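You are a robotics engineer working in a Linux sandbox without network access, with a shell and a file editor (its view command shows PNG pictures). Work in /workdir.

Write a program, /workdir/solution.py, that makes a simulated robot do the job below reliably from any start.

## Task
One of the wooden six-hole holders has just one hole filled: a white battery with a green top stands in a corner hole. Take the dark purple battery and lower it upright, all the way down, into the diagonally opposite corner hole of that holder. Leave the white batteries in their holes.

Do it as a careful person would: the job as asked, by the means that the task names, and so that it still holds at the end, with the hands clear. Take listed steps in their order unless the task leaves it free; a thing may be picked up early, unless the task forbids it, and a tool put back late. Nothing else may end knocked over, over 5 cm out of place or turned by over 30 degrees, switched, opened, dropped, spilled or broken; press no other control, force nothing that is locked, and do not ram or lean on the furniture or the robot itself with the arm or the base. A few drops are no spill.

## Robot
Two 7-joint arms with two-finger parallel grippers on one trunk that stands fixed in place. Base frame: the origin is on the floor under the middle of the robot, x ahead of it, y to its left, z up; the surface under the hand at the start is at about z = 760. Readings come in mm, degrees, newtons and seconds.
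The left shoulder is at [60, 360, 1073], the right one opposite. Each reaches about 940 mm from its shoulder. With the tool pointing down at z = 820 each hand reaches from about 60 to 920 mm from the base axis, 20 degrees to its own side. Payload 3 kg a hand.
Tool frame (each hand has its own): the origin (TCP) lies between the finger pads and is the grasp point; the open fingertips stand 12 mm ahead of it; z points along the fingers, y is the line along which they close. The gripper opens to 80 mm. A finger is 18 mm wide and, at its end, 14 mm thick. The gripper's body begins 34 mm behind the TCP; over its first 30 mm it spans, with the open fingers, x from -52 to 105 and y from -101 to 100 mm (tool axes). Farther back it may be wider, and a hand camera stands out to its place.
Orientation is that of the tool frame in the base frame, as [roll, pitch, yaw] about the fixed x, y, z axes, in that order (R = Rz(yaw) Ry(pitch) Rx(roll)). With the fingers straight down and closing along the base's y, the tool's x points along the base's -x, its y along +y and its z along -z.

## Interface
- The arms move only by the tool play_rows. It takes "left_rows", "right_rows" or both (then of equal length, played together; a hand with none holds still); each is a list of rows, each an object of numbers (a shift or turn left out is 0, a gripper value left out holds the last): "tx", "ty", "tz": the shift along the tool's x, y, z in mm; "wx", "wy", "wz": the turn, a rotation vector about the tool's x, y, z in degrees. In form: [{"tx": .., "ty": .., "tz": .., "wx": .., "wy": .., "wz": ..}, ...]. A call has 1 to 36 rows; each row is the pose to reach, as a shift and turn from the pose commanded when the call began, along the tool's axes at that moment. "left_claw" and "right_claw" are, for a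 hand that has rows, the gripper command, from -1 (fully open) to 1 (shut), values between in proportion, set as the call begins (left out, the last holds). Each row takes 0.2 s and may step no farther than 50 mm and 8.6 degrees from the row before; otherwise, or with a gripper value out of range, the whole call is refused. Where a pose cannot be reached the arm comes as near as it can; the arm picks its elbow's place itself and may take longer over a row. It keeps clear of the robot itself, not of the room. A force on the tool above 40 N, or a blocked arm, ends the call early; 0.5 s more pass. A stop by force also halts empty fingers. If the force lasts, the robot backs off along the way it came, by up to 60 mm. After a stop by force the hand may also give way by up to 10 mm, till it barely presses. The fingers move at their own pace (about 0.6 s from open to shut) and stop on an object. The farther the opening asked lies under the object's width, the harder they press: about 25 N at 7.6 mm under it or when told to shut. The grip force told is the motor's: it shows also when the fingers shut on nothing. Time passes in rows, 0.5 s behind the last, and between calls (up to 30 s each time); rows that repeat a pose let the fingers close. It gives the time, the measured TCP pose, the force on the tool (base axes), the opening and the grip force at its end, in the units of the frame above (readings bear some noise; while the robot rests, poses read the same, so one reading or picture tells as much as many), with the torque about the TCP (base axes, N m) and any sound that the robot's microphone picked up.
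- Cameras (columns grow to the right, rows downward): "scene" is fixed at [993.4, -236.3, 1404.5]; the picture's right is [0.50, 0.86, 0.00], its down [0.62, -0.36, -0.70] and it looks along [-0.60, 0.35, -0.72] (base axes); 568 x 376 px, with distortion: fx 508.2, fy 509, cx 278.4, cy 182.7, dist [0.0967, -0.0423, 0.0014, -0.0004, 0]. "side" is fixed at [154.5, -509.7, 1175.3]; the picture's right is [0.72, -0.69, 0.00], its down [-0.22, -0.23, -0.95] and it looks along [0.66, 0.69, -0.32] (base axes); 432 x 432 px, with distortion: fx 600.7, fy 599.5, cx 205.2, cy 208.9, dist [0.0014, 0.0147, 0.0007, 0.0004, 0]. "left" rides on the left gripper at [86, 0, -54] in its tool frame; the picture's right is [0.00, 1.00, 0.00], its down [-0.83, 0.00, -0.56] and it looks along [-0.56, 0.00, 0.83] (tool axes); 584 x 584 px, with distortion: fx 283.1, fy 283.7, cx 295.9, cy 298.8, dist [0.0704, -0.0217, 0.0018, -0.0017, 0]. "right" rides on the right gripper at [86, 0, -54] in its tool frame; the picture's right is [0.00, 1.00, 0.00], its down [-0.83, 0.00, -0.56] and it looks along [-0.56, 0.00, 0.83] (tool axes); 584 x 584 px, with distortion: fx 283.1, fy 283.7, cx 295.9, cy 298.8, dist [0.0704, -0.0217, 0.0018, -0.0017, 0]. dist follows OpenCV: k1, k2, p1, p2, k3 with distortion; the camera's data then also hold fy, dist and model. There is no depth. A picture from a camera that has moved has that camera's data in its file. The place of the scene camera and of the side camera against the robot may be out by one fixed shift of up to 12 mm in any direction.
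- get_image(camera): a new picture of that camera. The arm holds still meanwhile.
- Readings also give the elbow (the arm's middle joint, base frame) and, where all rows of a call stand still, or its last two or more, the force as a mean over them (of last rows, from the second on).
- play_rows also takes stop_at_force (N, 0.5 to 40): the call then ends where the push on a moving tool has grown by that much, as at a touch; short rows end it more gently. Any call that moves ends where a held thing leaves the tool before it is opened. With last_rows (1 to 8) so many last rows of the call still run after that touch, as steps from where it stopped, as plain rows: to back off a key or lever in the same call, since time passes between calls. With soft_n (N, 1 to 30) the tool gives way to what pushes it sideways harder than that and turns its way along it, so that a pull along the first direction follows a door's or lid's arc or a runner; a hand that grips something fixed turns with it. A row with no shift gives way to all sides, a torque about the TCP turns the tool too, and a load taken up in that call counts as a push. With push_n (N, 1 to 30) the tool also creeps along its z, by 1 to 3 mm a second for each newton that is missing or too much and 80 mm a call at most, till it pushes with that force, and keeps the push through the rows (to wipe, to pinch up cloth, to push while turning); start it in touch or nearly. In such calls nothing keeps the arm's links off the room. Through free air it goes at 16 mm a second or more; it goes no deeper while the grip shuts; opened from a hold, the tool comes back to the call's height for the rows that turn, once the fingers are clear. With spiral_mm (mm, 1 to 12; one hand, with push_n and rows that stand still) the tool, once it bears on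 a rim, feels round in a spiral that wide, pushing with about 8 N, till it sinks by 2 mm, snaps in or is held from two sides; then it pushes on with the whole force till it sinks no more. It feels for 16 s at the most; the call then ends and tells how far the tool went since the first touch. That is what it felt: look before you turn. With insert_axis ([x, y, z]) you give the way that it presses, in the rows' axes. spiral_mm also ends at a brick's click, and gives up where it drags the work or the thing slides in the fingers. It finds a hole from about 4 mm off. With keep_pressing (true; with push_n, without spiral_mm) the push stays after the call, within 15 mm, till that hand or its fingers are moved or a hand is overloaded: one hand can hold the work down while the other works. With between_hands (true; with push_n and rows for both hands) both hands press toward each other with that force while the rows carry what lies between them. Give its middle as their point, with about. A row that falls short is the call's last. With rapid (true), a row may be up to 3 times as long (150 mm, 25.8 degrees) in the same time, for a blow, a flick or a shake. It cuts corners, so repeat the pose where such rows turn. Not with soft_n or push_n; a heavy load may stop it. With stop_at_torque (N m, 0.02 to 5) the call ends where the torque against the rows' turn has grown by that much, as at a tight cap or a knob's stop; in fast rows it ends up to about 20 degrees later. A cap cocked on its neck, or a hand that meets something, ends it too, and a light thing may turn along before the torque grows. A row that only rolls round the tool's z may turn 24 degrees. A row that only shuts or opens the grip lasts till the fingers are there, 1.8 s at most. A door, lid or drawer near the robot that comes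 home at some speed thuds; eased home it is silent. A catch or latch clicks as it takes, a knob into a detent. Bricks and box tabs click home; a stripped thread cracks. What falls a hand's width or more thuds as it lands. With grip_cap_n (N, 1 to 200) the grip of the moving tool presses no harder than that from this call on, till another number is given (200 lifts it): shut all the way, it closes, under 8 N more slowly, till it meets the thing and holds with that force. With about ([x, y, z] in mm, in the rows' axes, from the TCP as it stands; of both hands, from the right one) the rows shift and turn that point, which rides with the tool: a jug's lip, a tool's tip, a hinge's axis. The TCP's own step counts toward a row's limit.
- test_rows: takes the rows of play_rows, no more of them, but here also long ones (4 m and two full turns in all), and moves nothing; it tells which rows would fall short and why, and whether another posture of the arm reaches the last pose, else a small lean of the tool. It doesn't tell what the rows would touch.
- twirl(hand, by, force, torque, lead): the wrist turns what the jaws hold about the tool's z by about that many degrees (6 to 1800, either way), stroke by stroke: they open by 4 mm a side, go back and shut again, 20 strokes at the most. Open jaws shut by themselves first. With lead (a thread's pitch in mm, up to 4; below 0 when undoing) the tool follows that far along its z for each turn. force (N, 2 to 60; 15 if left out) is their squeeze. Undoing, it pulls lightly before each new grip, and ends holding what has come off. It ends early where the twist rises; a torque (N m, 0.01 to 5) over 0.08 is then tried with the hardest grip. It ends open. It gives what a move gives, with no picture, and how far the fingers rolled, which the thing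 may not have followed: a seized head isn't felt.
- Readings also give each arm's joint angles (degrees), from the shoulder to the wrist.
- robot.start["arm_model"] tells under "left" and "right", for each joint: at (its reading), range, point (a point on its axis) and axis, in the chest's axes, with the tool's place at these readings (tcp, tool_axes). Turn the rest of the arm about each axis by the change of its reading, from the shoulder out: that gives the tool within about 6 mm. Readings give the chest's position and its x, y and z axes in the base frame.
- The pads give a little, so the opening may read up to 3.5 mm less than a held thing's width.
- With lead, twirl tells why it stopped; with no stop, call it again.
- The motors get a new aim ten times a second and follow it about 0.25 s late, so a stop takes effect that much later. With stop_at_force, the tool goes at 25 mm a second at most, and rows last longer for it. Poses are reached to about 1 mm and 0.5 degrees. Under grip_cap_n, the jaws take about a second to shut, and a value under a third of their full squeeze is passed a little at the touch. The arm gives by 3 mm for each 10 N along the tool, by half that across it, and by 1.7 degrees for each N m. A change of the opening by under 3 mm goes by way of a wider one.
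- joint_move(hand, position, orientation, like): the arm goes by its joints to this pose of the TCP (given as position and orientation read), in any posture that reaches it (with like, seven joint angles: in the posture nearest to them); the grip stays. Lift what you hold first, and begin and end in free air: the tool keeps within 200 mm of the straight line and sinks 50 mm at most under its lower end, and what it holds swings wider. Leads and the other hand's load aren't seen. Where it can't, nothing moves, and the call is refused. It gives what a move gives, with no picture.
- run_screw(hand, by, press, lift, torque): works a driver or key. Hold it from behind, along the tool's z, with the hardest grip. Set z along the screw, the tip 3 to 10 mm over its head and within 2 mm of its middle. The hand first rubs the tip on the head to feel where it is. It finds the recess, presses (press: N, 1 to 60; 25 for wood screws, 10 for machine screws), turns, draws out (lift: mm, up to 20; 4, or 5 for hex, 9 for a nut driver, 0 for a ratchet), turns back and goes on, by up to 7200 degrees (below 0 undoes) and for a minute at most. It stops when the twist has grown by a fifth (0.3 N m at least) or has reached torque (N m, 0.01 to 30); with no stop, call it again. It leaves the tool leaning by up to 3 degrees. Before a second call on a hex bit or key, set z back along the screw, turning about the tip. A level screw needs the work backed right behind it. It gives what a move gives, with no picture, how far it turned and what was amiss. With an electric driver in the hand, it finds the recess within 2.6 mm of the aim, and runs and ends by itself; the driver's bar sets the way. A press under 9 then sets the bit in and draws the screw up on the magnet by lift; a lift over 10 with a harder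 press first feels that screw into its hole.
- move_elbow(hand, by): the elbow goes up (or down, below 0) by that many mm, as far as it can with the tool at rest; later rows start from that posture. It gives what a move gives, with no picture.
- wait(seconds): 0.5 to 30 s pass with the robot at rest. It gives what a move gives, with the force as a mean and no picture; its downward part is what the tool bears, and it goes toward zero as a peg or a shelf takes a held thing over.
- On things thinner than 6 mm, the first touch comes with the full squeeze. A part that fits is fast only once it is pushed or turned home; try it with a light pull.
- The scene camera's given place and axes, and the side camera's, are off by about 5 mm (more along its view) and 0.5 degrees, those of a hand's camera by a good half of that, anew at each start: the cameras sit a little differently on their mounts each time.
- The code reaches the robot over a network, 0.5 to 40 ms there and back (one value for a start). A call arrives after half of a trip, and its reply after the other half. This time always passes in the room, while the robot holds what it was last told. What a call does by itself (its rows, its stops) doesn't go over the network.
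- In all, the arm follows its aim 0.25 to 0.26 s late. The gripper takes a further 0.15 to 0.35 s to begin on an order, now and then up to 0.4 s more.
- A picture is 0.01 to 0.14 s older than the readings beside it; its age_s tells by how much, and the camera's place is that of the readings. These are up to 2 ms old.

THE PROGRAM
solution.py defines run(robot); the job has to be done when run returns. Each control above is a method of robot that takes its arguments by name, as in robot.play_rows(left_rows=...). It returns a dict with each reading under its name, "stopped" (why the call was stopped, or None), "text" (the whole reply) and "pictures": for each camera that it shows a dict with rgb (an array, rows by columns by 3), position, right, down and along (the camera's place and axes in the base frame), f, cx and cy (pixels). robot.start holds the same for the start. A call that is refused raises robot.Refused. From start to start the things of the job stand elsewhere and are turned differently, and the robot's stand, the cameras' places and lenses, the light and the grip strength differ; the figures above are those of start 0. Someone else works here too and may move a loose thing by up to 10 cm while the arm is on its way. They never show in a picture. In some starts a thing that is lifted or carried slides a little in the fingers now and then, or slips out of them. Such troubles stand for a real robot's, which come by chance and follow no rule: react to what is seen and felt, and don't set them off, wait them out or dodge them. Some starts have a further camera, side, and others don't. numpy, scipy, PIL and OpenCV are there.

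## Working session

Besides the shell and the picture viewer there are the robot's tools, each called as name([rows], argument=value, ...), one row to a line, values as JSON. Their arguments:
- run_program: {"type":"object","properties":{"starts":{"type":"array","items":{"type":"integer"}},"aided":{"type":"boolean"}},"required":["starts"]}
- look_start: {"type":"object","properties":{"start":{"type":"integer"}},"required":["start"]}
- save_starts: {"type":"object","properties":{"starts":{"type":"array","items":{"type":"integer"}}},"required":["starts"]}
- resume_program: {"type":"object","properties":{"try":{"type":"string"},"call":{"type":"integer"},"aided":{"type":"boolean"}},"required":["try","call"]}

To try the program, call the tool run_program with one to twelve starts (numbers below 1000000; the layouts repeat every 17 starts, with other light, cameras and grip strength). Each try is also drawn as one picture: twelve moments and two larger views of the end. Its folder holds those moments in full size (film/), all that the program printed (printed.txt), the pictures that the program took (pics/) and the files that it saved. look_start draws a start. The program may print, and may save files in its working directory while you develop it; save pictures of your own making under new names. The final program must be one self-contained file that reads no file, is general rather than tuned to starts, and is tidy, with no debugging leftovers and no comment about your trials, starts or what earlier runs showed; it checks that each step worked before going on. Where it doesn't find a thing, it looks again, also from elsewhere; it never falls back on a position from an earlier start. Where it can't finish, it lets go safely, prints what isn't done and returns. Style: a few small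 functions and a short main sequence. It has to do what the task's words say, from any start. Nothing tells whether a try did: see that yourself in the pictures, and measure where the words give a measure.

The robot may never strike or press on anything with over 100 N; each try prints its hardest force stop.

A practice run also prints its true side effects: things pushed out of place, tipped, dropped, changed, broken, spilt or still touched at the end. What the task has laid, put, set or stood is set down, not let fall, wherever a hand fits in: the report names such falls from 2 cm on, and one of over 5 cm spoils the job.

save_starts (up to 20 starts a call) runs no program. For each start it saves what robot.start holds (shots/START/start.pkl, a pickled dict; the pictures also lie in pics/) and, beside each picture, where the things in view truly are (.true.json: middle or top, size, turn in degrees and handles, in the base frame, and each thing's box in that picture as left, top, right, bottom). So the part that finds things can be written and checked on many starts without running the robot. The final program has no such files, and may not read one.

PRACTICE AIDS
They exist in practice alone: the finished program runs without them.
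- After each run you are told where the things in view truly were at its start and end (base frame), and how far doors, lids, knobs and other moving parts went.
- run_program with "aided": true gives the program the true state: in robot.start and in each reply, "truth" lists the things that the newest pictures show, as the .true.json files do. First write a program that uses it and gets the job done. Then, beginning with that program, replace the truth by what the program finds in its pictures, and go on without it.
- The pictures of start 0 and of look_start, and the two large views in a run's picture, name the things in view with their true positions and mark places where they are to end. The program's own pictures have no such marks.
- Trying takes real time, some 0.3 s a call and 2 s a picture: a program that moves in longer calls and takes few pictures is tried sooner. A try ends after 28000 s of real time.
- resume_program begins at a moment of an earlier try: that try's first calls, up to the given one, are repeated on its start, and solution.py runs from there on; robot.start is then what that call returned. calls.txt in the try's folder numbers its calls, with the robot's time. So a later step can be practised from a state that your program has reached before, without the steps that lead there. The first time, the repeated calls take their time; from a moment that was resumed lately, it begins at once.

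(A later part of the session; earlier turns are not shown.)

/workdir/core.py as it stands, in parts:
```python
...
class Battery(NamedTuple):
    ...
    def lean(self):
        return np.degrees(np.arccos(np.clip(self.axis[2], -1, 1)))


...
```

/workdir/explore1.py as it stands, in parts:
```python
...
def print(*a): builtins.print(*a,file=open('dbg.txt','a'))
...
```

run_program(starts=[14,2,16,10,7,3,4,6], aided=true)

```text
start 14: the program ran to its end; ended at 62 s after 36 calls; force stops 0; side effects: none; picture: runs/008_start14/film.png
truly, at the start (base frame, mm): alkaline battery middle [878.0, -13.0, 816.0], turned -90.0 degrees; wooden battery holder front right hole top [862.0, -25.0, 763.0], turned -90.0 degrees; torch head middle [540.0, -300.0, 821.0], turned -90.0 degrees; paper label middle [617.0, 176.0, 760.0], turned -90.0 degrees; first label right end middle [617.0, 153.0, 760.0], turned to -0.0 degrees (shut -150.0, open 150.0); first label left end middle [617.0, 198.0, 760.0], turned to -0.0 degrees (shut -150.0, open 150.0); tester button middle [561.0, 295.0, 781.0], slid to -0.0 (shut 0.0, open 2.0); second label left end middle [574.0, 82.0, 760.0], turned to -0.0 degrees (shut -150.0, open 150.0); paper label middle [574.0, 60.0, 760.0], turned -90.0 degrees; torch button middle [528.0, -300.0, 786.0], slid to -0.0 (shut 0.0, open 2.0); pocket torch middle [540.0, -300.0, 785.0], turned -90.0 degrees; tester first spring contact middle [551.0, 335.0, 787.0], slid to -0.0 (shut 0.0, open 4.0); second label right end middle [574.0, 37.0, 760.0], turned to -0.0 degrees (shut -150.0, open 150.0); battery tester middle [565.0, 315.0, 777.0], turned -90.0 degrees; rechargeable battery middle [540.0, -380.0, 788.0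], turned 10.0 degrees; long wooden template middle [596.0, 0.0, 761.0], turned -90.0 degrees
truly, at the end (base frame, mm): alkaline battery middle [862.0, -25.0, 788.0], turned -90.0 degrees; wooden battery holder front right hole top [862.0, -25.0, 763.0], turned -90.0 degrees; torch head middle [540.0, -300.0, 821.0], turned -90.0 degrees; rechargeable battery middle [540.0, -380.0, 788.0], turned 10.0 degrees; rechargeable battery middle [540.0, -410.0, 788.0], turned 80.0 degrees; tester first spring contact middle [551.0, 335.0, 787.0], slid to -0.0 (shut 0.0, open 4.0); torch button middle [528.0, -300.0, 786.0], slid to -0.0 (shut 0.0, open 2.0); rechargeable battery middle [540.0, -440.0, 788.0], turned 150.0 degrees; pocket torch middle [540.0, -300.0, 785.0], turned -90.0 degrees; tester button middle [561.0, 295.0, 781.0], slid to -0.0 (shut 0.0, open 2.0); rechargeables rack middle [555.0, -410.0, 775.0], turned -90.0 degrees; zinc carbon battery middle [545.0, 408.0, 770.0], turned 90.0 degrees; battery tester middle [565.0, 315.0, 777.0], turned -90.0 degrees; small wooden box middle [545.0, 430.0, 776.0], turned -90.0 degrees; zinc carbon battery middle [545.0, 430.0, 770.0], turned -90.0 degrees; recycling tub lid middle [560.0, 560.0, 841.0], turned -90.0 degrees
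truly, parts that move: first label right end turns from -150 (shut) to 150 (open) degrees: -0 at the start, -0 to -0 on the way, -0 at the end; first label left end turns from -150 (shut) to 150 (open) degrees: -0 at the start, -0 to -0 on the way, -0 at the end; tester button slides from 0 (shut) to 2 (open) mm: -0 at the start, -0 to -0 on the way, -0 at the end; second label left end turns from -150 (shut) to 150 (open) degrees: -0 at the start, -0 to -0 on the way, -0 at the end; torch button slides from 0 (shut) to 2 (open) mm: -0 at the start, -0 to -0 on the way, -0 at the end; tester first spring contact slides from 0 (shut) to 4 (open) mm: -0 at the start, -0 to -0 on the way, -0 at the end; second label right end turns from -150 (shut) to 150 (open) degrees: -0 at the start, -0 to -0 on the way, -0 at the end; fourth label right end turns from -150 (shut) to 150 (open) degrees: -0 at the start, -0 to -0 on the way, -0 at the end
Done: the purple battery is seated in the corner opposite the green-topped one.

start 2: the program ran to its end; ended at 65 s after 43 calls; force stops 0; side effects: none; picture: runs/008_start2/film.png
truly, at the start (base frame, mm): alkaline battery middle [713.0, 94.0, 816.0], turned -92.0 degrees; wooden battery holder front right hole top [712.0, 80.0, 763.0], turned -90.0 degrees; torch head middle [490.0, -300.0, 821.0], turned -90.0 degrees; fourth label left end middle [527.0, -156.0, 760.0], turned to -0.0 degrees (shut -150.0, open 150.0); paper label middle [527.0, -178.0, 760.0], turned -90.0 degrees; fourth label right end middle [527.0, -201.0, 760.0], turned to -0.0 degrees (shut -150.0, open 150.0); third label right end middle [524.0, -83.0, 760.0], turned to -0.0 degrees (shut -150.0, open 150.0);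 paper label middle [524.0, -60.0, 760.0], turned -90.0 degrees; torch button middle [478.0, -300.0, 786.0], slid to -0.0 (shut 0.0, open 2.0); pocket torch middle [490.0, -300.0, 785.0], turned -90.0 degrees; third label left end middle [524.0, -38.0, 760.0], turned to -0.0 degrees (shut -150.0, open 150.0); tester first spring contact middle [501.0, 335.0, 787.0], slid to -0.0 (shut 0.0, open 4.0); tester button middle [511.0, 295.0, 781.0], slid to -0.0 (shut 0.0, open 2.0); long wooden template middle [546.0, 0.0, 761.0], turned -90.0 degrees; battery tester middle [515.0, 315.0, 777.0], turned -90.0 degrees; square wooden frame middle [724.0, -173.0, 761.0], turned -90.0 degrees
truly, at the end (base frame, mm): alkaline battery middle [711.0, 80.0, 788.0], turned -92.0 degrees; wooden battery holder front right hole top [711.0, 80.0, 763.0], turned -90.0 degrees; torch head middle [490.0, -300.0, 821.0], turned -90.0 degrees; rechargeable battery middle [490.0, -380.0, 788.0], turned 10.0 degrees; tester first spring contact middle [501.0, 335.0, 787.0], slid to -0.0 (shut 0.0, open 4.0); rechargeable battery middle [490.0, -410.0, 788.0], turned 80.0 degrees; torch button middle [478.0, -300.0, 786.0], slid to -0.0 (shut 0.0, open 2.0); rechargeable battery middle [490.0, -440.0, 788.0], turned 150.0 degrees; pocket torch middle [490.0, -300.0, 785.0], turned -90.0 degrees; tester button middle [511.0, 295.0, 781.0], slid to -0.0 (shut 0.0, open 2.0); rechargeables rack middle [505.0, -410.0, 775.0], turned -90.0 degrees; battery tester middle [515.0, 315.0, 777.0], turned -90.0 degrees; small wooden box middle [495.0, 430.0, 776.0], turned -90.0 degrees; recycling tub lid middle [510.0, 560.0, 841.0], turned -90.0 degrees; zinc carbon battery middle [495.0, 430.0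, 770.0], turned -90.0 degrees; charger start button middle [594.0, 405.0, 787.0], slid to -0.0 (shut 0.0, open 2.0)
truly, parts that move: fourth label left end turns from -150 (shut) to 150 (open) degrees: -0 at the start, -0 to -0 on the way, -0 at the end; fourth label right end turns from -150 (shut) to 150 (open) degrees: -0 at the start, -0 to -0 on the way, -0 at the end; third label right end turns from -150 (shut) to 150 (open) degrees: -0 at the start, -0 to -0 on the way, -0 at the end; torch button slides from 0 (shut) to 2 (open) mm: -0 at the start, -0 to -0 on the way, -0 at the end; third label left end turns from -150 (shut) to 150 (open) degrees: -0 at the start, -0 to -0 on the way, -0 at the end; tester first spring contact slides from 0 (shut) to 4 (open) mm: -0 at the start, -0 to -0 on the way, -0 at the end; tester button slides from 0 (shut) to 2 (open) mm: -0 at the start, -0 to -0 on the way, -0 at the end; motor rig first spring contact slides from 0 (shut) to 4 (open) mm: -0 at the start, -0 to -0 on the way, -0 at the end
Done: the purple battery is seated in the corner opposite the green-topped one.

start 16: the program ran to its end; ended at 60 s after 38 calls; force stops 0; side effects: none; picture: runs/008_start16/film.png
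truly, at the start (base frame, mm): alkaline battery middle [723.0, 115.0, 816.0], turned -37.0 degrees; wooden battery holder front right hole top [712.0, 124.0, 763.0], turned -90.0 degrees; third label right end middle [524.0, -83.0, 760.0], turned to -0.0 degrees (shut -150.0, open 150.0); paper label middle [524.0, -60.0, 760.0], turned -90.0 degrees; fourth label left end middle [527.0, -156.0, 760.0], turned to -0.0 degrees (shut -150.0, open 150.0); third label left end middle [524.0, -38.0, 760.0], turned to -0.0 degrees (shut -150.0, open 150.0); paper label middle [527.0, -178.0, 760.0], turned -90.0 degrees; tester first spring contact middle [501.0, 335.0, 787.0], slid to -0.0 (shut 0.0, open 4.0); tester button middle [511.0, 295.0, 781.0], slid to -0.0 (shut 0.0, open 2.0); fourth label right end middle [527.0, -201.0, 760.0], turned to -0.0 degrees (shut -150.0, open 150.0); long wooden template middle [546.0, 0.0, 761.0], turned -90.0 degrees; torch head middle [490.0, -300.0, 821.0], turned -90.0 degrees; battery tester middle [515.0, 315.0, 777.0], turned -90.0 degrees; second label right end middle [524.0, 38.0, 760.0], turned to -0.0 degrees (shut -150.0, open 150.0); paper label middle [524.0, 60.0, 760.0], turned -90.0 degrees; charger start button middle [594.0, 405.0, 787.0], slid to -0.0 (shut 0.0, open 2.0)
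truly, at the end (base frame, mm): alkaline battery middle [711.0, 124.0, 788.0], turned -37.0 degrees; wooden battery holder front right hole top [712.0, 124.0, 763.0], turned -90.0 degrees; torch head middle [490.0, -300.0, 821.0], turned -90.0 degrees; rechargeable battery middle [490.0, -380.0, 788.0], turned 10.0 degrees; tester first spring contact middle [501.0, 335.0, 787.0], slid to -0.0 (shut 0.0, open 4.0); rechargeable battery middle [490.0, -410.0, 788.0], turned 80.0 degrees; torch button middle [478.0, -300.0, 786.0], slid to -0.0 (shut 0.0, open 2.0); rechargeable battery middle [490.0, -440.0, 788.0], turned 150.0 degrees; pocket torch middle [490.0, -300.0, 785.0], turned -90.0 degrees; tester button middle [511.0, 295.0, 781.0], slid to -0.0 (shut 0.0, open 2.0); rechargeables rack middle [505.0, -410.0, 775.0], turned -90.0 degrees; battery tester middle [515.0, 315.0, 777.0], turned -90.0 degrees; recycling tub lid middle [510.0, 560.0, 841.0], turned -90.0 degrees; small wooden box middle [495.0, 430.0, 776.0], turned -90.0 degrees; charger start button middle [594.0, 405.0, 787.0], slid to -0.0 (shut 0.0, open 2.0); zinc carbon battery middle [495.0, 430.0, 770.0], turned -90.0 degrees
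truly, parts that move: third label right end turns from -150 (shut) to 150 (open) degrees: -0 at the start, -0 to -0 on the way, -0 at the end; fourth label left end turns from -150 (shut) to 150 (open) degrees: -0 at the start, -0 to -0 on the way, -0 at the end; third label left end turns from -150 (shut) to 150 (open) degrees: -0 at the start, -0 to -0 on the way, -0 at the end; tester first spring contact slides from 0 (shut) to 4 (open) mm: -0 at the start, -0 to -0 on the way, -0 at the end; tester button slides from 0 (shut) to 2 (open) mm: -0 at the start, -0 to -0 on the way, -0 at the end; fourth label right end turns from -150 (shut) to 150 (open) degrees: -0 at the start, -0 to -0 on the way, -0 at the end; second label right end turns from -150 (shut) to 150 (open) degrees: -0 at the start, -0 to -0 on the way, -0 at the end; charger start button slides from 0 (shut) to 2 (open) mm: -0 at the start, -0 to -0 on the way, -0 at the end
Done: the purple battery is seated in the corner opposite the green-topped one.

start 10: the program ran to its end; ended at 60 s after 38 calls; force stops 0; side effects: none; picture: runs/008_start10/film.png
truly, at the start (base frame, mm): alkaline battery middle [849.0, -63.0, 816.0], turned -90.0 degrees; wooden battery holder front right hole top [833.0, -75.0, 763.0], turned -90.0 degrees; charger fourth spring contact middle [628.0, 355.0, 793.0], slid to -0.0 (shut 0.0, open 4.0); charger start button middle [594.0, 355.0, 787.0], slid to -0.0 (shut 0.0, open 2.0); torch head middle [490.0, -350.0, 821.0], turned -90.0 degrees; charger third spring contact middle [628.0, 385.0, 793.0], slid to -0.0 (shut 0.0, open 4.0); charger second spring contact middle [628.0, 415.0, 793.0], slid to -0.0 (shut 0.0, open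 4.0); tester first spring contact middle [501.0, 285.0, 787.0], slid to -0.0 (shut 0.0, open 4.0); battery charger middle [630.0, 400.0, 780.0], turned -90.0 degrees; tester button middle [511.0, 245.0, 781.0], slid to -0.0 (shut 0.0, open 2.0); battery tester middle [515.0, 265.0, 777.0], turned -90.0 degrees; fourth label right end middle [527.0, -251.0, 760.0], turned to -0.0 degrees (shut -150.0, open 150.0); paper label middle [527.0, -228.0, 760.0], turned -90.0 degrees; charger first spring contact middle [628.0, 445.0, 793.0], slid to -0.0 (shut 0.0, open 4.0); fourth label left end middle [527.0, -206.0, 760.0], turned to -0.0 degrees (shut -150.0, open 150.0); torch button middle [478.0, -350.0, 786.0], slid to -0.0 (shut 0.0, open 2.0)
truly, at the end (base frame, mm): alkaline battery middle [834.0, -76.0, 788.0], turned -90.0 degrees; wooden battery holder front right hole top [833.0, -76.0, 763.0], turned -90.0 degrees; torch head middle [490.0, -350.0, 821.0], turned -90.0 degrees; recycling tub lid middle [510.0, 510.0, 841.0], turned -90.0 degrees; torch button middle [478.0, -350.0, 786.0], slid to -0.0 (shut 0.0, open 2.0); pocket torch middle [490.0, -350.0, 785.0], turned -90.0 degrees; rechargeable battery middle [490.0, -430.0, 788.0], turned 10.0 degrees; tester first spring contact middle [501.0, 285.0, 787.0], slid to -0.0 (shut 0.0, open 4.0); small wooden box middle [495.0, 380.0, 776.0], turned -90.0 degrees; zinc carbon battery middle [495.0, 358.0, 770.0], turned 90.0 degrees; zinc carbon battery middle [495.0, 380.0, 770.0], turned -90.0 degrees; rechargeable battery middle [490.0, -460.0, 788.0], turned 80.0 degrees; zinc carbon battery middle [495.0, 402.0, 770.0], turned -90.0 degrees; charger start button middle [594.0, 355.0, 787.0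], slid to -0.0 (shut 0.0, open 2.0); tester button middle [511.0, 245.0, 781.0], slid to -0.0 (shut 0.0, open 2.0); rechargeable battery middle [490.0, -490.0, 788.0], turned 150.0 degrees
truly, parts that move: charger fourth spring contact slides from 0 (shut) to 4 (open) mm: -0 at the start, -0 to -0 on the way, -0 at the end; charger start button slides from 0 (shut) to 2 (open) mm: -0 at the start, -0 to -0 on the way, -0 at the end; charger third spring contact slides from 0 (shut) to 4 (open) mm: -0 at the start, -0 to -0 on the way, -0 at the end; charger second spring contact slides from 0 (shut) to 4 (open) mm: -0 at the start, -0 to -0 on the way, -0 at the end; tester first spring contact slides from 0 (shut) to 4 (open) mm: -0 at the start, -0 to -0 on the way, -0 at the end; tester button slides from 0 (shut) to 2 (open) mm: -0 at the start, -0 to -0 on the way, -0 at the end; fourth label right end turns from -150 (shut) to 150 (open) degrees: -0 at the start, -0 to -0 on the way, -0 at the end; charger first spring contact slides from 0 (shut) to 4 (open) mm: -0 at the start, -0 to -0 on the way, -0 at the end
Done: the purple battery is seated in the corner opposite the green-topped one.

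start 7: the program ran to its end; ended at 65 s after 44 calls; force stops 0; side effects: none; picture: runs/008_start7/film.png
truly, at the start (base frame, mm): alkaline battery middle [834.0, -63.0, 816.0], turned -90.0 degrees; wooden battery holder front right hole top [818.0, -75.0, 763.0], turned -90.0 degrees; tester first spring contact middle [551.0, 285.0, 787.0], slid to -0.0 (shut 0.0, open 4.0); tester button middle [561.0, 245.0, 781.0], slid to -0.0 (shut 0.0, open 2.0); battery tester middle [565.0, 265.0, 777.0], turned -90.0 degrees; charger start button middle [644.0, 355.0, 787.0], slid to -0.0 (shut 0.0, open 2.0); charger fourth spring contact middle [678.0, 355.0, 793.0], slid to -0.0 (shut 0.0, open 4.0); charger third spring contact middle [678.0, 385.0, 793.0], slid to -0.0 (shut 0.0, open 4.0); zinc carbon battery middle [545.0, 358.0, 770.0], turned 90.0 degrees; torch head middle [540.0, -350.0, 821.0], turned -90.0 degrees; small wooden box middle [545.0, 380.0, 776.0], turned -90.0 degrees; zinc carbon battery middle [545.0, 380.0, 770.0], turned -90.0 degrees; charger second spring contact middle [678.0, 415.0, 793.0], slid to -0.0 (shut 0.0, open 4.0); first label left end middle [617.0, 148.0, 760.0], turned to -0.0 degrees (shut -150.0, open 150.0); battery charger middle [680.0, 400.0, 780.0], turned -90.0 degrees; zinc carbon battery middle [545.0, 402.0, 770.0], turned -90.0 degrees
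truly, at the end (base frame, mm): alkaline battery middle [817.0, -76.0, 788.0], turned -90.0 degrees; wooden battery holder front right hole top [818.0, -75.0, 763.0], turned -90.0 degrees; torch head middle [540.0, -350.0, 821.0], turned -90.0 degrees; recycling tub lid middle [560.0, 510.0, 841.0], turned -90.0 degrees; torch button middle [528.0, -350.0, 786.0], slid to -0.0 (shut 0.0, open 2.0); pocket torch middle [540.0, -350.0, 785.0], turned -90.0 degrees; rechargeable battery middle [540.0, -430.0, 788.0], turned 10.0 degrees; tester first spring contact middle [551.0, 285.0, 787.0], slid to -0.0 (shut 0.0, open 4.0); rechargeable battery middle [540.0, -460.0, 788.0], turned 80.0 degrees; small wooden box middle [545.0, 380.0, 776.0], turned -90.0 degrees; zinc carbon battery middle [545.0, 358.0, 770.0], turned 90.0 degrees; zinc carbon battery middle [545.0, 380.0, 770.0], turned -90.0 degrees; zinc carbon battery middle [545.0, 402.0, 770.0], turned -90.0 degrees; rechargeable battery middle [540.0, -490.0, 788.0], turned 150.0 degrees; tester button middle [561.0, 245.0, 781.0], slid to -0.0 (shut 0.0, open 2.0); rechargeables rack middle [555.0, -460.0, 775.0], turned -90.0 degrees
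truly, parts that move: tester first spring contact slides from 0 (shut) to 4 (open) mm: -0 at the start, -0 to -0 on the way, -0 at the end; tester button slides from 0 (shut) to 2 (open) mm: -0 at the start, -0 to -0 on the way, -0 at the end; charger start button slides from 0 (shut) to 2 (open) mm: -0 at the start, -0 to -0 on the way, -0 at the end; charger fourth spring contact slides from 0 (shut) to 4 (open) mm: -0 at the start, -0 to -0 on the way, -0 at the end; charger third spring contact slides from 0 (shut) to 4 (open) mm: -0 at the start, -0 to -0 on the way, -0 at the end; charger second spring contact slides from 0 (shut) to 4 (open) mm: -0 at the start, -0 to -0 on the way, -0 at the end; first label left end turns from -150 (shut) to 150 (open) degrees: -0 at the start, -0 to -0 on the way, -0 at the end; torch button slides from 0 (shut) to 2 (open) mm: -0 at the start, -0 to -0 on the way, -0 at the end
Done: the purple battery is seated in the corner opposite the green-topped one.

start 3: the program ran to its end; ended at 79 s after 58 calls; force stops 0; side effects: none; picture: runs/008_start3/film.png
truly, at the start (base frame, mm): alkaline battery middle [728.0, -58.0, 816.0], turned -90.0 degrees; wooden battery holder front right hole top [712.0, -70.0, 763.0], turned -90.0 degrees; torch head middle [490.0, -300.0, 821.0], turned -90.0 degrees; first label right end middle [567.0, 154.0, 760.0], turned to -0.0 degrees (shut -150.0, open 150.0); paper label middle [567.0, 176.0, 760.0], turned -90.0 degrees; first label left end middle [567.0, 198.0, 760.0], turned to -0.0 degrees (shut -150.0, open 150.0); torch button middle [478.0, -300.0, 786.0], slid to -0.0 (shut 0.0, open 2.0); pocket torch middle [490.0, -300.0, 785.0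], turned -90.0 degrees; rechargeable battery middle [490.0, -380.0, 788.0], turned 10.0 degrees; second label left end middle [524.0, 82.0, 760.0], turned to -0.0 degrees (shut -150.0, open 150.0); paper label middle [524.0, 60.0, 760.0], turned -90.0 degrees; rechargeable battery middle [490.0, -410.0, 788.0], turned 80.0 degrees; tester button middle [511.0, 295.0, 781.0], slid to -0.0 (shut 0.0, open 2.0); second label right end middle [524.0, 38.0, 760.0], turned to -0.0 degrees (shut -150.0, open 150.0); rechargeables rack middle [505.0, -410.0, 775.0], turned -90.0 degrees; motor rig first spring contact middle [654.0, -392.0, 775.0], slid to -0.0 (shut 0.0, open 4.0)
truly, at the end (base frame, mm): alkaline battery middle [712.0, -71.0, 788.0], turned -90.0 degrees; wooden battery holder front right hole top [712.0, -70.0, 763.0], turned -90.0 degrees; torch head middle [490.0, -300.0, 821.0], turned -90.0 degrees; rechargeable battery middle [490.0, -380.0, 788.0], turned 10.0 degrees; tester first spring contact middle [501.0, 335.0, 787.0], slid to -0.0 (shut 0.0, open 4.0); rechargeable battery middle [490.0, -410.0, 788.0], turned 80.0 degrees; torch button middle [478.0, -300.0, 786.0], slid to -0.0 (shut 0.0, open 2.0); rechargeable battery middle [490.0, -440.0, 788.0], turned 150.0 degrees; pocket torch middle [490.0, -300.0, 785.0], turned -90.0 degrees; tester button middle [511.0, 295.0, 781.0], slid to -0.0 (shut 0.0, open 2.0); rechargeables rack middle [505.0, -410.0, 775.0], turned -90.0 degrees; battery tester middle [515.0, 315.0, 777.0], turned -90.0 degrees; small wooden box middle [495.0, 430.0, 776.0], turned -90.0 degrees; zinc carbon battery middle [495.0, 430.0, 770.0], turned -90.0 degrees; recycling tub lid middle [510.0, 560.0, 841.0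], turned -90.0 degrees; charger start button middle [594.0, 405.0, 787.0], slid to -0.0 (shut 0.0, open 2.0)
truly, parts that move: first label right end turns from -150 (shut) to 150 (open) degrees: -0 at the start, -0 to -0 on the way, -0 at the end; first label left end turns from -150 (shut) to 150 (open) degrees: -0 at the start, -0 to -0 on the way, -0 at the end; torch button slides from 0 (shut) to 2 (open) mm: -0 at the start, -0 to -0 on the way, -0 at the end; second label left end turns from -150 (shut) to 150 (open) degrees: -0 at the start, -0 to -0 on the way, -0 at the end; tester button slides from 0 (shut) to 2 (open) mm: -0 at the start, -0 to -0 on the way, -0 at the end; second label right end turns from -150 (shut) to 150 (open) degrees: -0 at the start, -0 to -0 on the way, -0 at the end; motor rig first spring contact slides from 0 (shut) to 4 (open) mm: -0 at the start, -0 to -0 on the way, -0 at the end; tester first spring contact slides from 0 (shut) to 4 (open) mm: -0 at the start, -0 to -0 on the way, -0 at the end
Done: the purple battery is seated in the corner opposite the green-topped one.

start 4: the program ran to its end; ended at 60 s after 36 calls; force stops 0; side effects: none; picture: runs/008_start4/film.png
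truly, at the start (base frame, mm): alkaline battery middle [689.0, 37.0, 816.0], turned -90.0 degrees; wooden battery holder front right hole top [673.0, 25.0, 763.0], turned -90.0 degrees; torch head middle [490.0, -250.0, 821.0], turned -90.0 degrees; tester button middle [511.0, 345.0, 781.0], slid to -0.0 (shut 0.0, open 2.0); torch button middle [478.0, -250.0, 786.0], slid to -0.0 (shut 0.0, open 2.0); first label left end middle [567.0, 248.0, 760.0], turned to -0.0 degrees (shut -150.0, open 150.0); paper label middle [567.0, 226.0, 760.0], turned -90.0 degrees; first label right end middle [567.0, 203.0, 760.0], turned to -0.0 degrees (shut -150.0, open 150.0); pocket torch middle [490.0, -250.0, 785.0], turned -90.0 degrees; tester first spring contact middle [501.0, 385.0, 787.0], slid to -0.0 (shut 0.0, open 4.0); battery tester middle [515.0, 365.0, 777.0], turned -90.0 degrees; fourth label right end middle [527.0, -151.0, 760.0], turned to -0.0 degrees (shut -150.0, open 150.0); rechargeable battery middle [490.0, -330.0, 788.0], turned 10.0 degrees; second label left end middle [524.0, 132.0, 760.0], turned to -0.0 degrees (shut -150.0, open 150.0); paper label middle [527.0, -128.0, 760.0], turned -90.0 degrees; fourth label left end middle [527.0, -106.0, 760.0], turned to -0.0 degrees (shut -150.0, open 150.0)
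truly, at the end (base frame, mm): alkaline battery middle [673.0, 25.0, 788.0], turned -90.0 degrees; wooden battery holder front right hole top [673.0, 25.0, 763.0], turned -90.0 degrees; torch head middle [490.0, -250.0, 821.0], turned -90.0 degrees; rechargeable battery middle [490.0, -360.0, 788.0], turned 80.0 degrees; rechargeable battery middle [490.0, -330.0, 788.0], turned 10.0 degrees; rechargeable battery middle [490.0, -390.0, 788.0], turned 150.0 degrees; tester button middle [511.0, 345.0, 781.0], slid to -0.0 (shut 0.0, open 2.0); rechargeables rack middle [505.0, -360.0, 775.0], turned -90.0 degrees; battery tester middle [515.0, 365.0, 777.0], turned -90.0 degrees; torch button middle [478.0, -250.0, 786.0], slid to -0.0 (shut 0.0, open 2.0); pocket torch middle [490.0, -250.0, 785.0], turned -90.0 degrees; charger start button middle [594.0, 455.0, 787.0], slid to -0.0 (shut 0.0, open 2.0); small wooden box middle [495.0, 480.0, 776.0], turned -90.0 degrees; zinc carbon battery middle [495.0, 480.0, 770.0], turned -90.0 degrees; zinc carbon battery middle [495.0, 502.0, 770.0], turned -90.0 degrees; motor switch middle [655.0, -434.0, 795.0], turned to -0.0 degrees (shut 0.0, open 34.0)
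truly, parts that move: tester button slides from 0 (shut) to 2 (open) mm: -0 at the start, -0 to -0 on the way, -0 at the end; torch button slides from 0 (shut) to 2 (open) mm: -0 at the start, -0 to -0 on the way, -0 at the end; first label left end turns from -150 (shut) to 150 (open) degrees: -0 at the start, -0 to -0 on the way, -0 at the end; first label right end turns from -150 (shut) to 150 (open) degrees: -0 at the start, -0 to -0 on the way, -0 at the end; tester first spring contact slides from 0 (shut) to 4 (open) mm: -0 at the start, -0 to -0 on the way, -0 at the end; fourth label right end turns from -150 (shut) to 150 (open) degrees: -0 at the start, -0 to -0 on the way, -0 at the end; second label left end turns from -150 (shut) to 150 (open) degrees: -0 at the start, -0 to -0 on the way, -0 at the end; fourth label left end turns from -150 (shut) to 150 (open) degrees: -0 at the start, -0 to -0 on the way, -0 at the end
Done: the purple battery is seated in the corner opposite the green-topped one.

start 6: the program ran to its end; ended at 66 s after 44 calls; force stops 0; side effects: none; picture: runs/008_start6/film.png
truly, at the start (base frame, mm): alkaline battery middle [821.0, -63.0, 816.0], turned -90.0 degrees; wooden battery holder front right hole top [805.0, -75.0, 763.0], turned -90.0 degrees; torch head middle [490.0, -350.0, 821.0], turned -90.0 degrees; torch button middle [478.0, -350.0, 786.0], slid to -0.0 (shut 0.0, open 2.0); charger fourth spring contact middle [628.0, 355.0, 793.0], slid to -0.0 (shut 0.0, open 4.0); pocket torch middle [490.0, -350.0, 785.0], turned -90.0 degrees; charger start button middle [594.0, 355.0, 787.0], slid to -0.0 (shut 0.0, open 2.0); charger third spring contact middle [628.0, 385.0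, 793.0], slid to -0.0 (shut 0.0, open 4.0); tester button middle [511.0, 245.0, 781.0], slid to -0.0 (shut 0.0, open 2.0); rechargeable battery middle [490.0, -430.0, 788.0], turned 10.0 degrees; first label left end middle [567.0, 148.0, 760.0], turned to -0.0 degrees (shut -150.0, open 150.0); battery tester middle [515.0, 265.0, 777.0], turned -90.0 degrees; paper label middle [567.0, 126.0, 760.0], turned -90.0 degrees; fourth label right end middle [527.0, -251.0, 760.0], turned to -0.0 degrees (shut -150.0, open 150.0); rechargeable battery middle [490.0, -460.0, 788.0], turned 80.0 degrees; charger second spring contact middle [628.0, 415.0, 793.0], slid to -0.0 (shut 0.0, open 4.0)
truly, at the end (base frame, mm): alkaline battery middle [805.0, -75.0, 788.0], turned -90.0 degrees; wooden battery holder front right hole top [805.0, -75.0, 763.0], turned -90.0 degrees; torch head middle [490.0, -350.0, 821.0], turned -90.0 degrees; recycling tub lid middle [510.0, 510.0, 841.0], turned -90.0 degrees; torch button middle [478.0, -350.0, 786.0], slid to -0.0 (shut 0.0, open 2.0); pocket torch middle [490.0, -350.0, 785.0], turned -90.0 degrees; rechargeable battery middle [490.0, -430.0, 788.0], turned 10.0 degrees; small wooden box middle [495.0, 380.0, 776.0], turned -90.0 degrees; zinc carbon battery middle [495.0, 358.0, 770.0], turned 90.0 degrees; zinc carbon battery middle [495.0, 380.0, 770.0], turned -90.0 degrees; rechargeable battery middle [490.0, -460.0, 788.0], turned 80.0 degrees; zinc carbon battery middle [495.0, 402.0, 770.0], turned -90.0 degrees; charger start button middle [594.0, 355.0, 787.0], slid to -0.0 (shut 0.0, open 2.0); rechargeable battery middle [490.0, -490.0, 788.0], turned 150.0 degrees; tester button middle [511.0, 245.0, 781.0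], slid to -0.0 (shut 0.0, open 2.0); charger fourth spring contact middle [628.0, 355.0, 793.0], slid to -0.0 (shut 0.0, open 4.0)
truly, parts that move: torch button slides from 0 (shut) to 2 (open) mm: -0 at the start, -0 to -0 on the way, -0 at the end; charger fourth spring contact slides from 0 (shut) to 4 (open) mm: -0 at the start, -0 to -0 on the way, -0 at the end; charger start button slides from 0 (shut) to 2 (open) mm: -0 at the start, -0 to -0 on the way, -0 at the end; charger third spring contact slides from 0 (shut) to 4 (open) mm: -0 at the start, -0 to -0 on the way, -0 at the end; tester button slides from 0 (shut) to 2 (open) mm: -0 at the start, -0 to -0 on the way, -0 at the end; first label left end turns from -150 (shut) to 150 (open) degrees: -0 at the start, -0 to -0 on the way, -0 at the end; fourth label right end turns from -150 (shut) to 150 (open) degrees: -0 at the start, -0 to -0 on the way, -0 at the end; charger second spring contact slides from 0 (shut) to 4 (open) mm: -0 at the start, -0 to -0 on the way, -0 at the end
Done: the purple battery is seated in the corner opposite the green-topped one.
```

```bash
cd /workdir && cat > summ.py <<'EOF'
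import sys,re,glob
for d in sorted(sum([glob.glob(f'runs/{a}*') for a in sys.argv[1:]],[])):
    L=open(d+'/dbg.txt').read().splitlines()
    print('==',d)
    on=False; last=''
    for l in L:
        if l.startswith('plan_grip'): on=True; print(l[:90]); continue
        if 'SETBACK' in l: print(l)
        if l.startswith('survey (') : print(re.sub(r'ax\[.*?\]','',l)[:140])
        if l.startswith('lower'): on=False; print('   last',last[5:150])
        if l.startswith('  mv'): last=l
        if on and l.startswith('  pic'): pic=l
        if on and l.startswith('watch_held'):
            m=re.search(r'goal\[(.*?)\].*B\(\[(.*?)\].*lean([\d.]+)',l)
            if m:
                g=[float(x) for x in m[1].split()]; b=[float(x) for x in m[2].split()]
                tcp=re.search(r'\[(.*?)\]',last)[1]
                print('   ',[round(y-x,1) for x,y in zip(g,b)],'lean',m[3],'tcp',tcp,pic[pic.find('TRUE')+4:], 'STOP' if 'stopped' in last else '')
EOF
python summ.py 008_start3 008_start2 008_start7 008_start6 008_start14
```

```text
== runs/008_start14
survey (H(goal[862.24 -24.85 788.64] yaw90.1) (-0.18 0.61) B([878.   -12.52 789.19]  lean0.4))
plan_grip ([878.2  -12.28 834.19] (23.02 36 -180.00))
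    [16.4, 12.8, 4.6] lean 0.7 tcp 878.6, -12.5, 840.0  [879.0, -12.0, 821.0] 0 [862.0, -25.0, 763.0] 
    [-0.3, -0.1, 7.7] lean 0.4 tcp 861.8, -25.2, 841.3  [862.0, -25.0, 823.0] 0 [862.0, -25.0, 763.0] 
   last r 38.4 [862.3, -25.0, 806.6] [179.8, -35.8, 23.1] F [0.6, -0.5, 0.3] w 13.1 41.5 4 stopped in row 32 (right hand): the force on the tool changed 
survey (H(goal[861.68 -25.22 790.25] yaw449.9) (-0.18 0.62) B([862.02 -25.29 763.4 ]  lean0.2))
== runs/008_start2
survey (H(goal[711.03  80.33 791.03] yaw90.1) (-0.18 0.62) B([712.2   94.16 791.5 ]  lean0.3))
plan_grip ([712.    94.16 833.5 ] (-22.18 0 180.00))
    [1.7, 13.6, 7.3] lean 0.9 tcp 712.3, 94.3, 839.1  [713.0, 94.0, 822.0] 0 [712.0, 80.0, 763.0] 
    [-0.2, -0.1, 6.6] lean 1.4 tcp 710.2, 80.9, 838.7  [711.0, 80.0, 821.0] 0 [712.0, 80.0, 763.0] 
    [-0.5, -0.3, 0.4] lean 1.6 tcp 710.3, 80.6, 833.0  [711.0, 80.0, 816.0] 0 [712.0, 80.0, 763.0] STOP
    [-0.5, -0.3, 5.8] lean 1.3 tcp 710.2, 80.3, 838.2  [711.0, 80.0, 821.0] 0 [712.0, 80.0, 763.0] 
    [-0.4, -0.1, 5.7] lean 1.4 tcp 710.3, 80.5, 838.1  [711.0, 80.0, 821.0] 0 [712.0, 80.0, 763.0] 
   last l 42.5 [710.5, 81.1, 805.4] [-180.0, 0.1, -22.4] F [0.2, 0.0, 0.3] w 13.4 43.1 4 stopped in row 30 (left hand): the force on the tool changed by 
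survey (H(goal[710.67  80.63 790.6 ] yaw89.9) (-0.18 0.62) B([710.43  80.45 763.83]  lean0.1))
== runs/008_start3
survey (H(goal[711.37 -70.57 789.74] yaw90.1) (-0.16 0.64) B([727.48 -58.08 790.26]  lean0.3))
plan_grip ([727.37 -57.87 832.25] (24.35 0 -180.00))
    [16.8, 12.8, 5.6] lean 0.9 tcp 727.1, -58.0, 837.9  [728.0, -57.0, 820.0] 0 [712.0, -70.0, 763.0] 
    [0.5, -0.8, 6.3] lean 1.1 tcp 710.9, -71.3, 838.7  [712.0, -71.0, 821.0] 0 [712.0, -70.0, 763.0] 
    [-0.2, 0.1, 6.2] lean 1.2 tcp 710.0, -70.2, 838.4  [711.0, -70.0, 821.0] 0 [712.0, -70.0, 763.0] 
    [-0.4, 0.2, 0.5] lean 1.2 tcp 710.2, -70.4, 833.3  [711.0, -70.0, 816.0] 0 [712.0, -70.0, 763.0] STOP
    [-0.6, 0.1, 6.2] lean 1.1 tcp 710.0, -70.3, 838.8  [711.0, -70.0, 821.0] 0 [712.0, -70.0, 763.0] 
    [-0.1, 1.0, 5.9] lean 1.1 tcp 710.7, -69.7, 838.3  [711.0, -69.0, 821.0] 0 [712.0, -70.0, 763.0] 
    [-0.1, -0.7, 6.0] lean 1.2 tcp 710.9, -71.3, 838.7  [712.0, -71.0, 821.0] 0 [712.0, -70.0, 763.0] 
    [0.5, 0.3, 5.9] lean 1.0 tcp 711.2, -70.1, 838.3  [712.0, -70.0, 821.0] 0 [712.0, -70.0, 763.0] 
    [-0.6, -0.2, 5.9] lean 1.3 tcp 710.1, -70.5, 838.7  [711.0, -70.0, 821.0] 0 [712.0, -70.0, 763.0] 
    [-0.8, -0.1, 0.1] lean 1.3 tcp 710.1, -70.7, 832.9  [711.0, -70.0, 815.0] 0 [712.0, -70.0, 763.0] STOP
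    [-0.9, -0.3, 5.8] lean 1.2 tcp 710.1, -70.5, 839.0  [711.0, -70.0, 821.0] 0 [712.0, -70.0, 763.0] 
    [0.3, -0.1, 6.5] lean 1.3 tcp 711.2, -70.5, 839.6  [712.0, -70.0, 822.0] 0 [712.0, -70.0, 763.0] 
   last r 54.2 [711.1, -71.2, 805.7] [-179.9, 0.1, 24.6] F [0.0, -0.2, 0.3] w 13.2 32.2 4 stopped in row 31 (right hand): the force on the tool changed b
survey (H(goal[711.64 -71.09 791.72] yaw90.3) (-0.17 0.65) B([711.19 -71.35 765.15]  lean0.3))
== runs/008_start6
survey (H(goal[805.2  -74.53 789.15] yaw90.0) (-0.10 0.62) B([821.23 -62.04 789.39]  lean0.2))
plan_grip ([821.3  -61.93 832.52] (21.37 8 -180.00))
    [16.4, 13.0, 6.7] lean 0.3 tcp 821.6, -61.9, 839.0  [821.0, -62.0, 821.0] 0 [805.0, -75.0, 763.0] 
    [0.5, 0.3, 6.8] lean 0.6 tcp 805.6, -74.5, 839.2  [805.0, -75.0, 822.0] 0 [805.0, -75.0, 763.0] 
    [-0.5, 0.1, 5.8] lean 0.7 tcp 804.7, -74.8, 838.0  [804.0, -75.0, 820.0] 0 [805.0, -75.0, 763.0] 
    [-0.5, -0.8, 6.2] lean 0.7 tcp 804.8, -75.6, 839.1  [804.0, -76.0, 821.0] 0 [805.0, -75.0, 763.0] 
    [-0.1, 0.7, 5.3] lean 0.8 tcp 805.2, -74.0, 837.9  [804.0, -75.0, 820.0] 0 [805.0, -75.0, 763.0] 
    [0.0, -0.4, 6.1] lean 0.9 tcp 805.5, -75.4, 839.1  [805.0, -76.0, 821.0] 0 [805.0, -75.0, 763.0] 
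   last r 42.3 [805.8, -74.2, 805.5] [-180.0, -8.0, 21.4] F [0.3, 0.2, -0.1] w 13.5 19.9 4 stopped in row 30 (right hand): the force on the tool changed 
survey (H(goal[804.48 -75.06 792.76] yaw449.9) (-0.10 0.63) B([804.85 -74.49 765.65]  lean0.1))
== runs/008_start7
survey (H(goal[818.05 -75.37 790.55] yaw89.9) (-0.14 0.62) B([834.09 -62.92 790.91]  lean0.1))
plan_grip ([834.09 -62.81 834.29] (21.01 10 -180.00))
    [16.6, 12.6, 6.5] lean 0.6 tcp 834.8, -62.3, 839.9  [834.0, -63.0, 821.0] 0 [818.0, -75.0, 763.0] 
    [-0.7, -0.6, 7.1] lean 0.9 tcp 817.4, -75.7, 840.3  [817.0, -76.0, 822.0] 0 [818.0, -75.0, 763.0] 
    [0.6, 0.2, 5.7] lean 0.7 tcp 818.4, -74.9, 838.8  [818.0, -75.0, 820.0] 0 [818.0, -75.0, 763.0] 
    [0.5, 0.2, 5.5] lean 0.8 tcp 818.4, -74.9, 838.8  [818.0, -75.0, 820.0] 0 [818.0, -75.0, 763.0] 
    [-0.5, 0.5, 6.3] lean 0.9 tcp 817.6, -74.6, 839.7  [817.0, -75.0, 821.0] 0 [818.0, -75.0, 763.0] 
    [-0.3, -0.1, 6.1] lean 0.9 tcp 817.9, -75.1, 839.5  [817.0, -75.0, 821.0] 0 [818.0, -75.0, 763.0] 
   last r 41.5 [817.9, -75.5, 806.4] [180.0, -10.0, 20.9] F [-0.6, -0.2, 0.1] w 13.5 20.4 4 stopped in row 31 (right hand): the force on the tool changed
survey (H(goal[817.86 -75.51 788.64] yaw89.9) (-0.15 0.62) B([817.48 -75.71 761.77]  lean0.2))
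```

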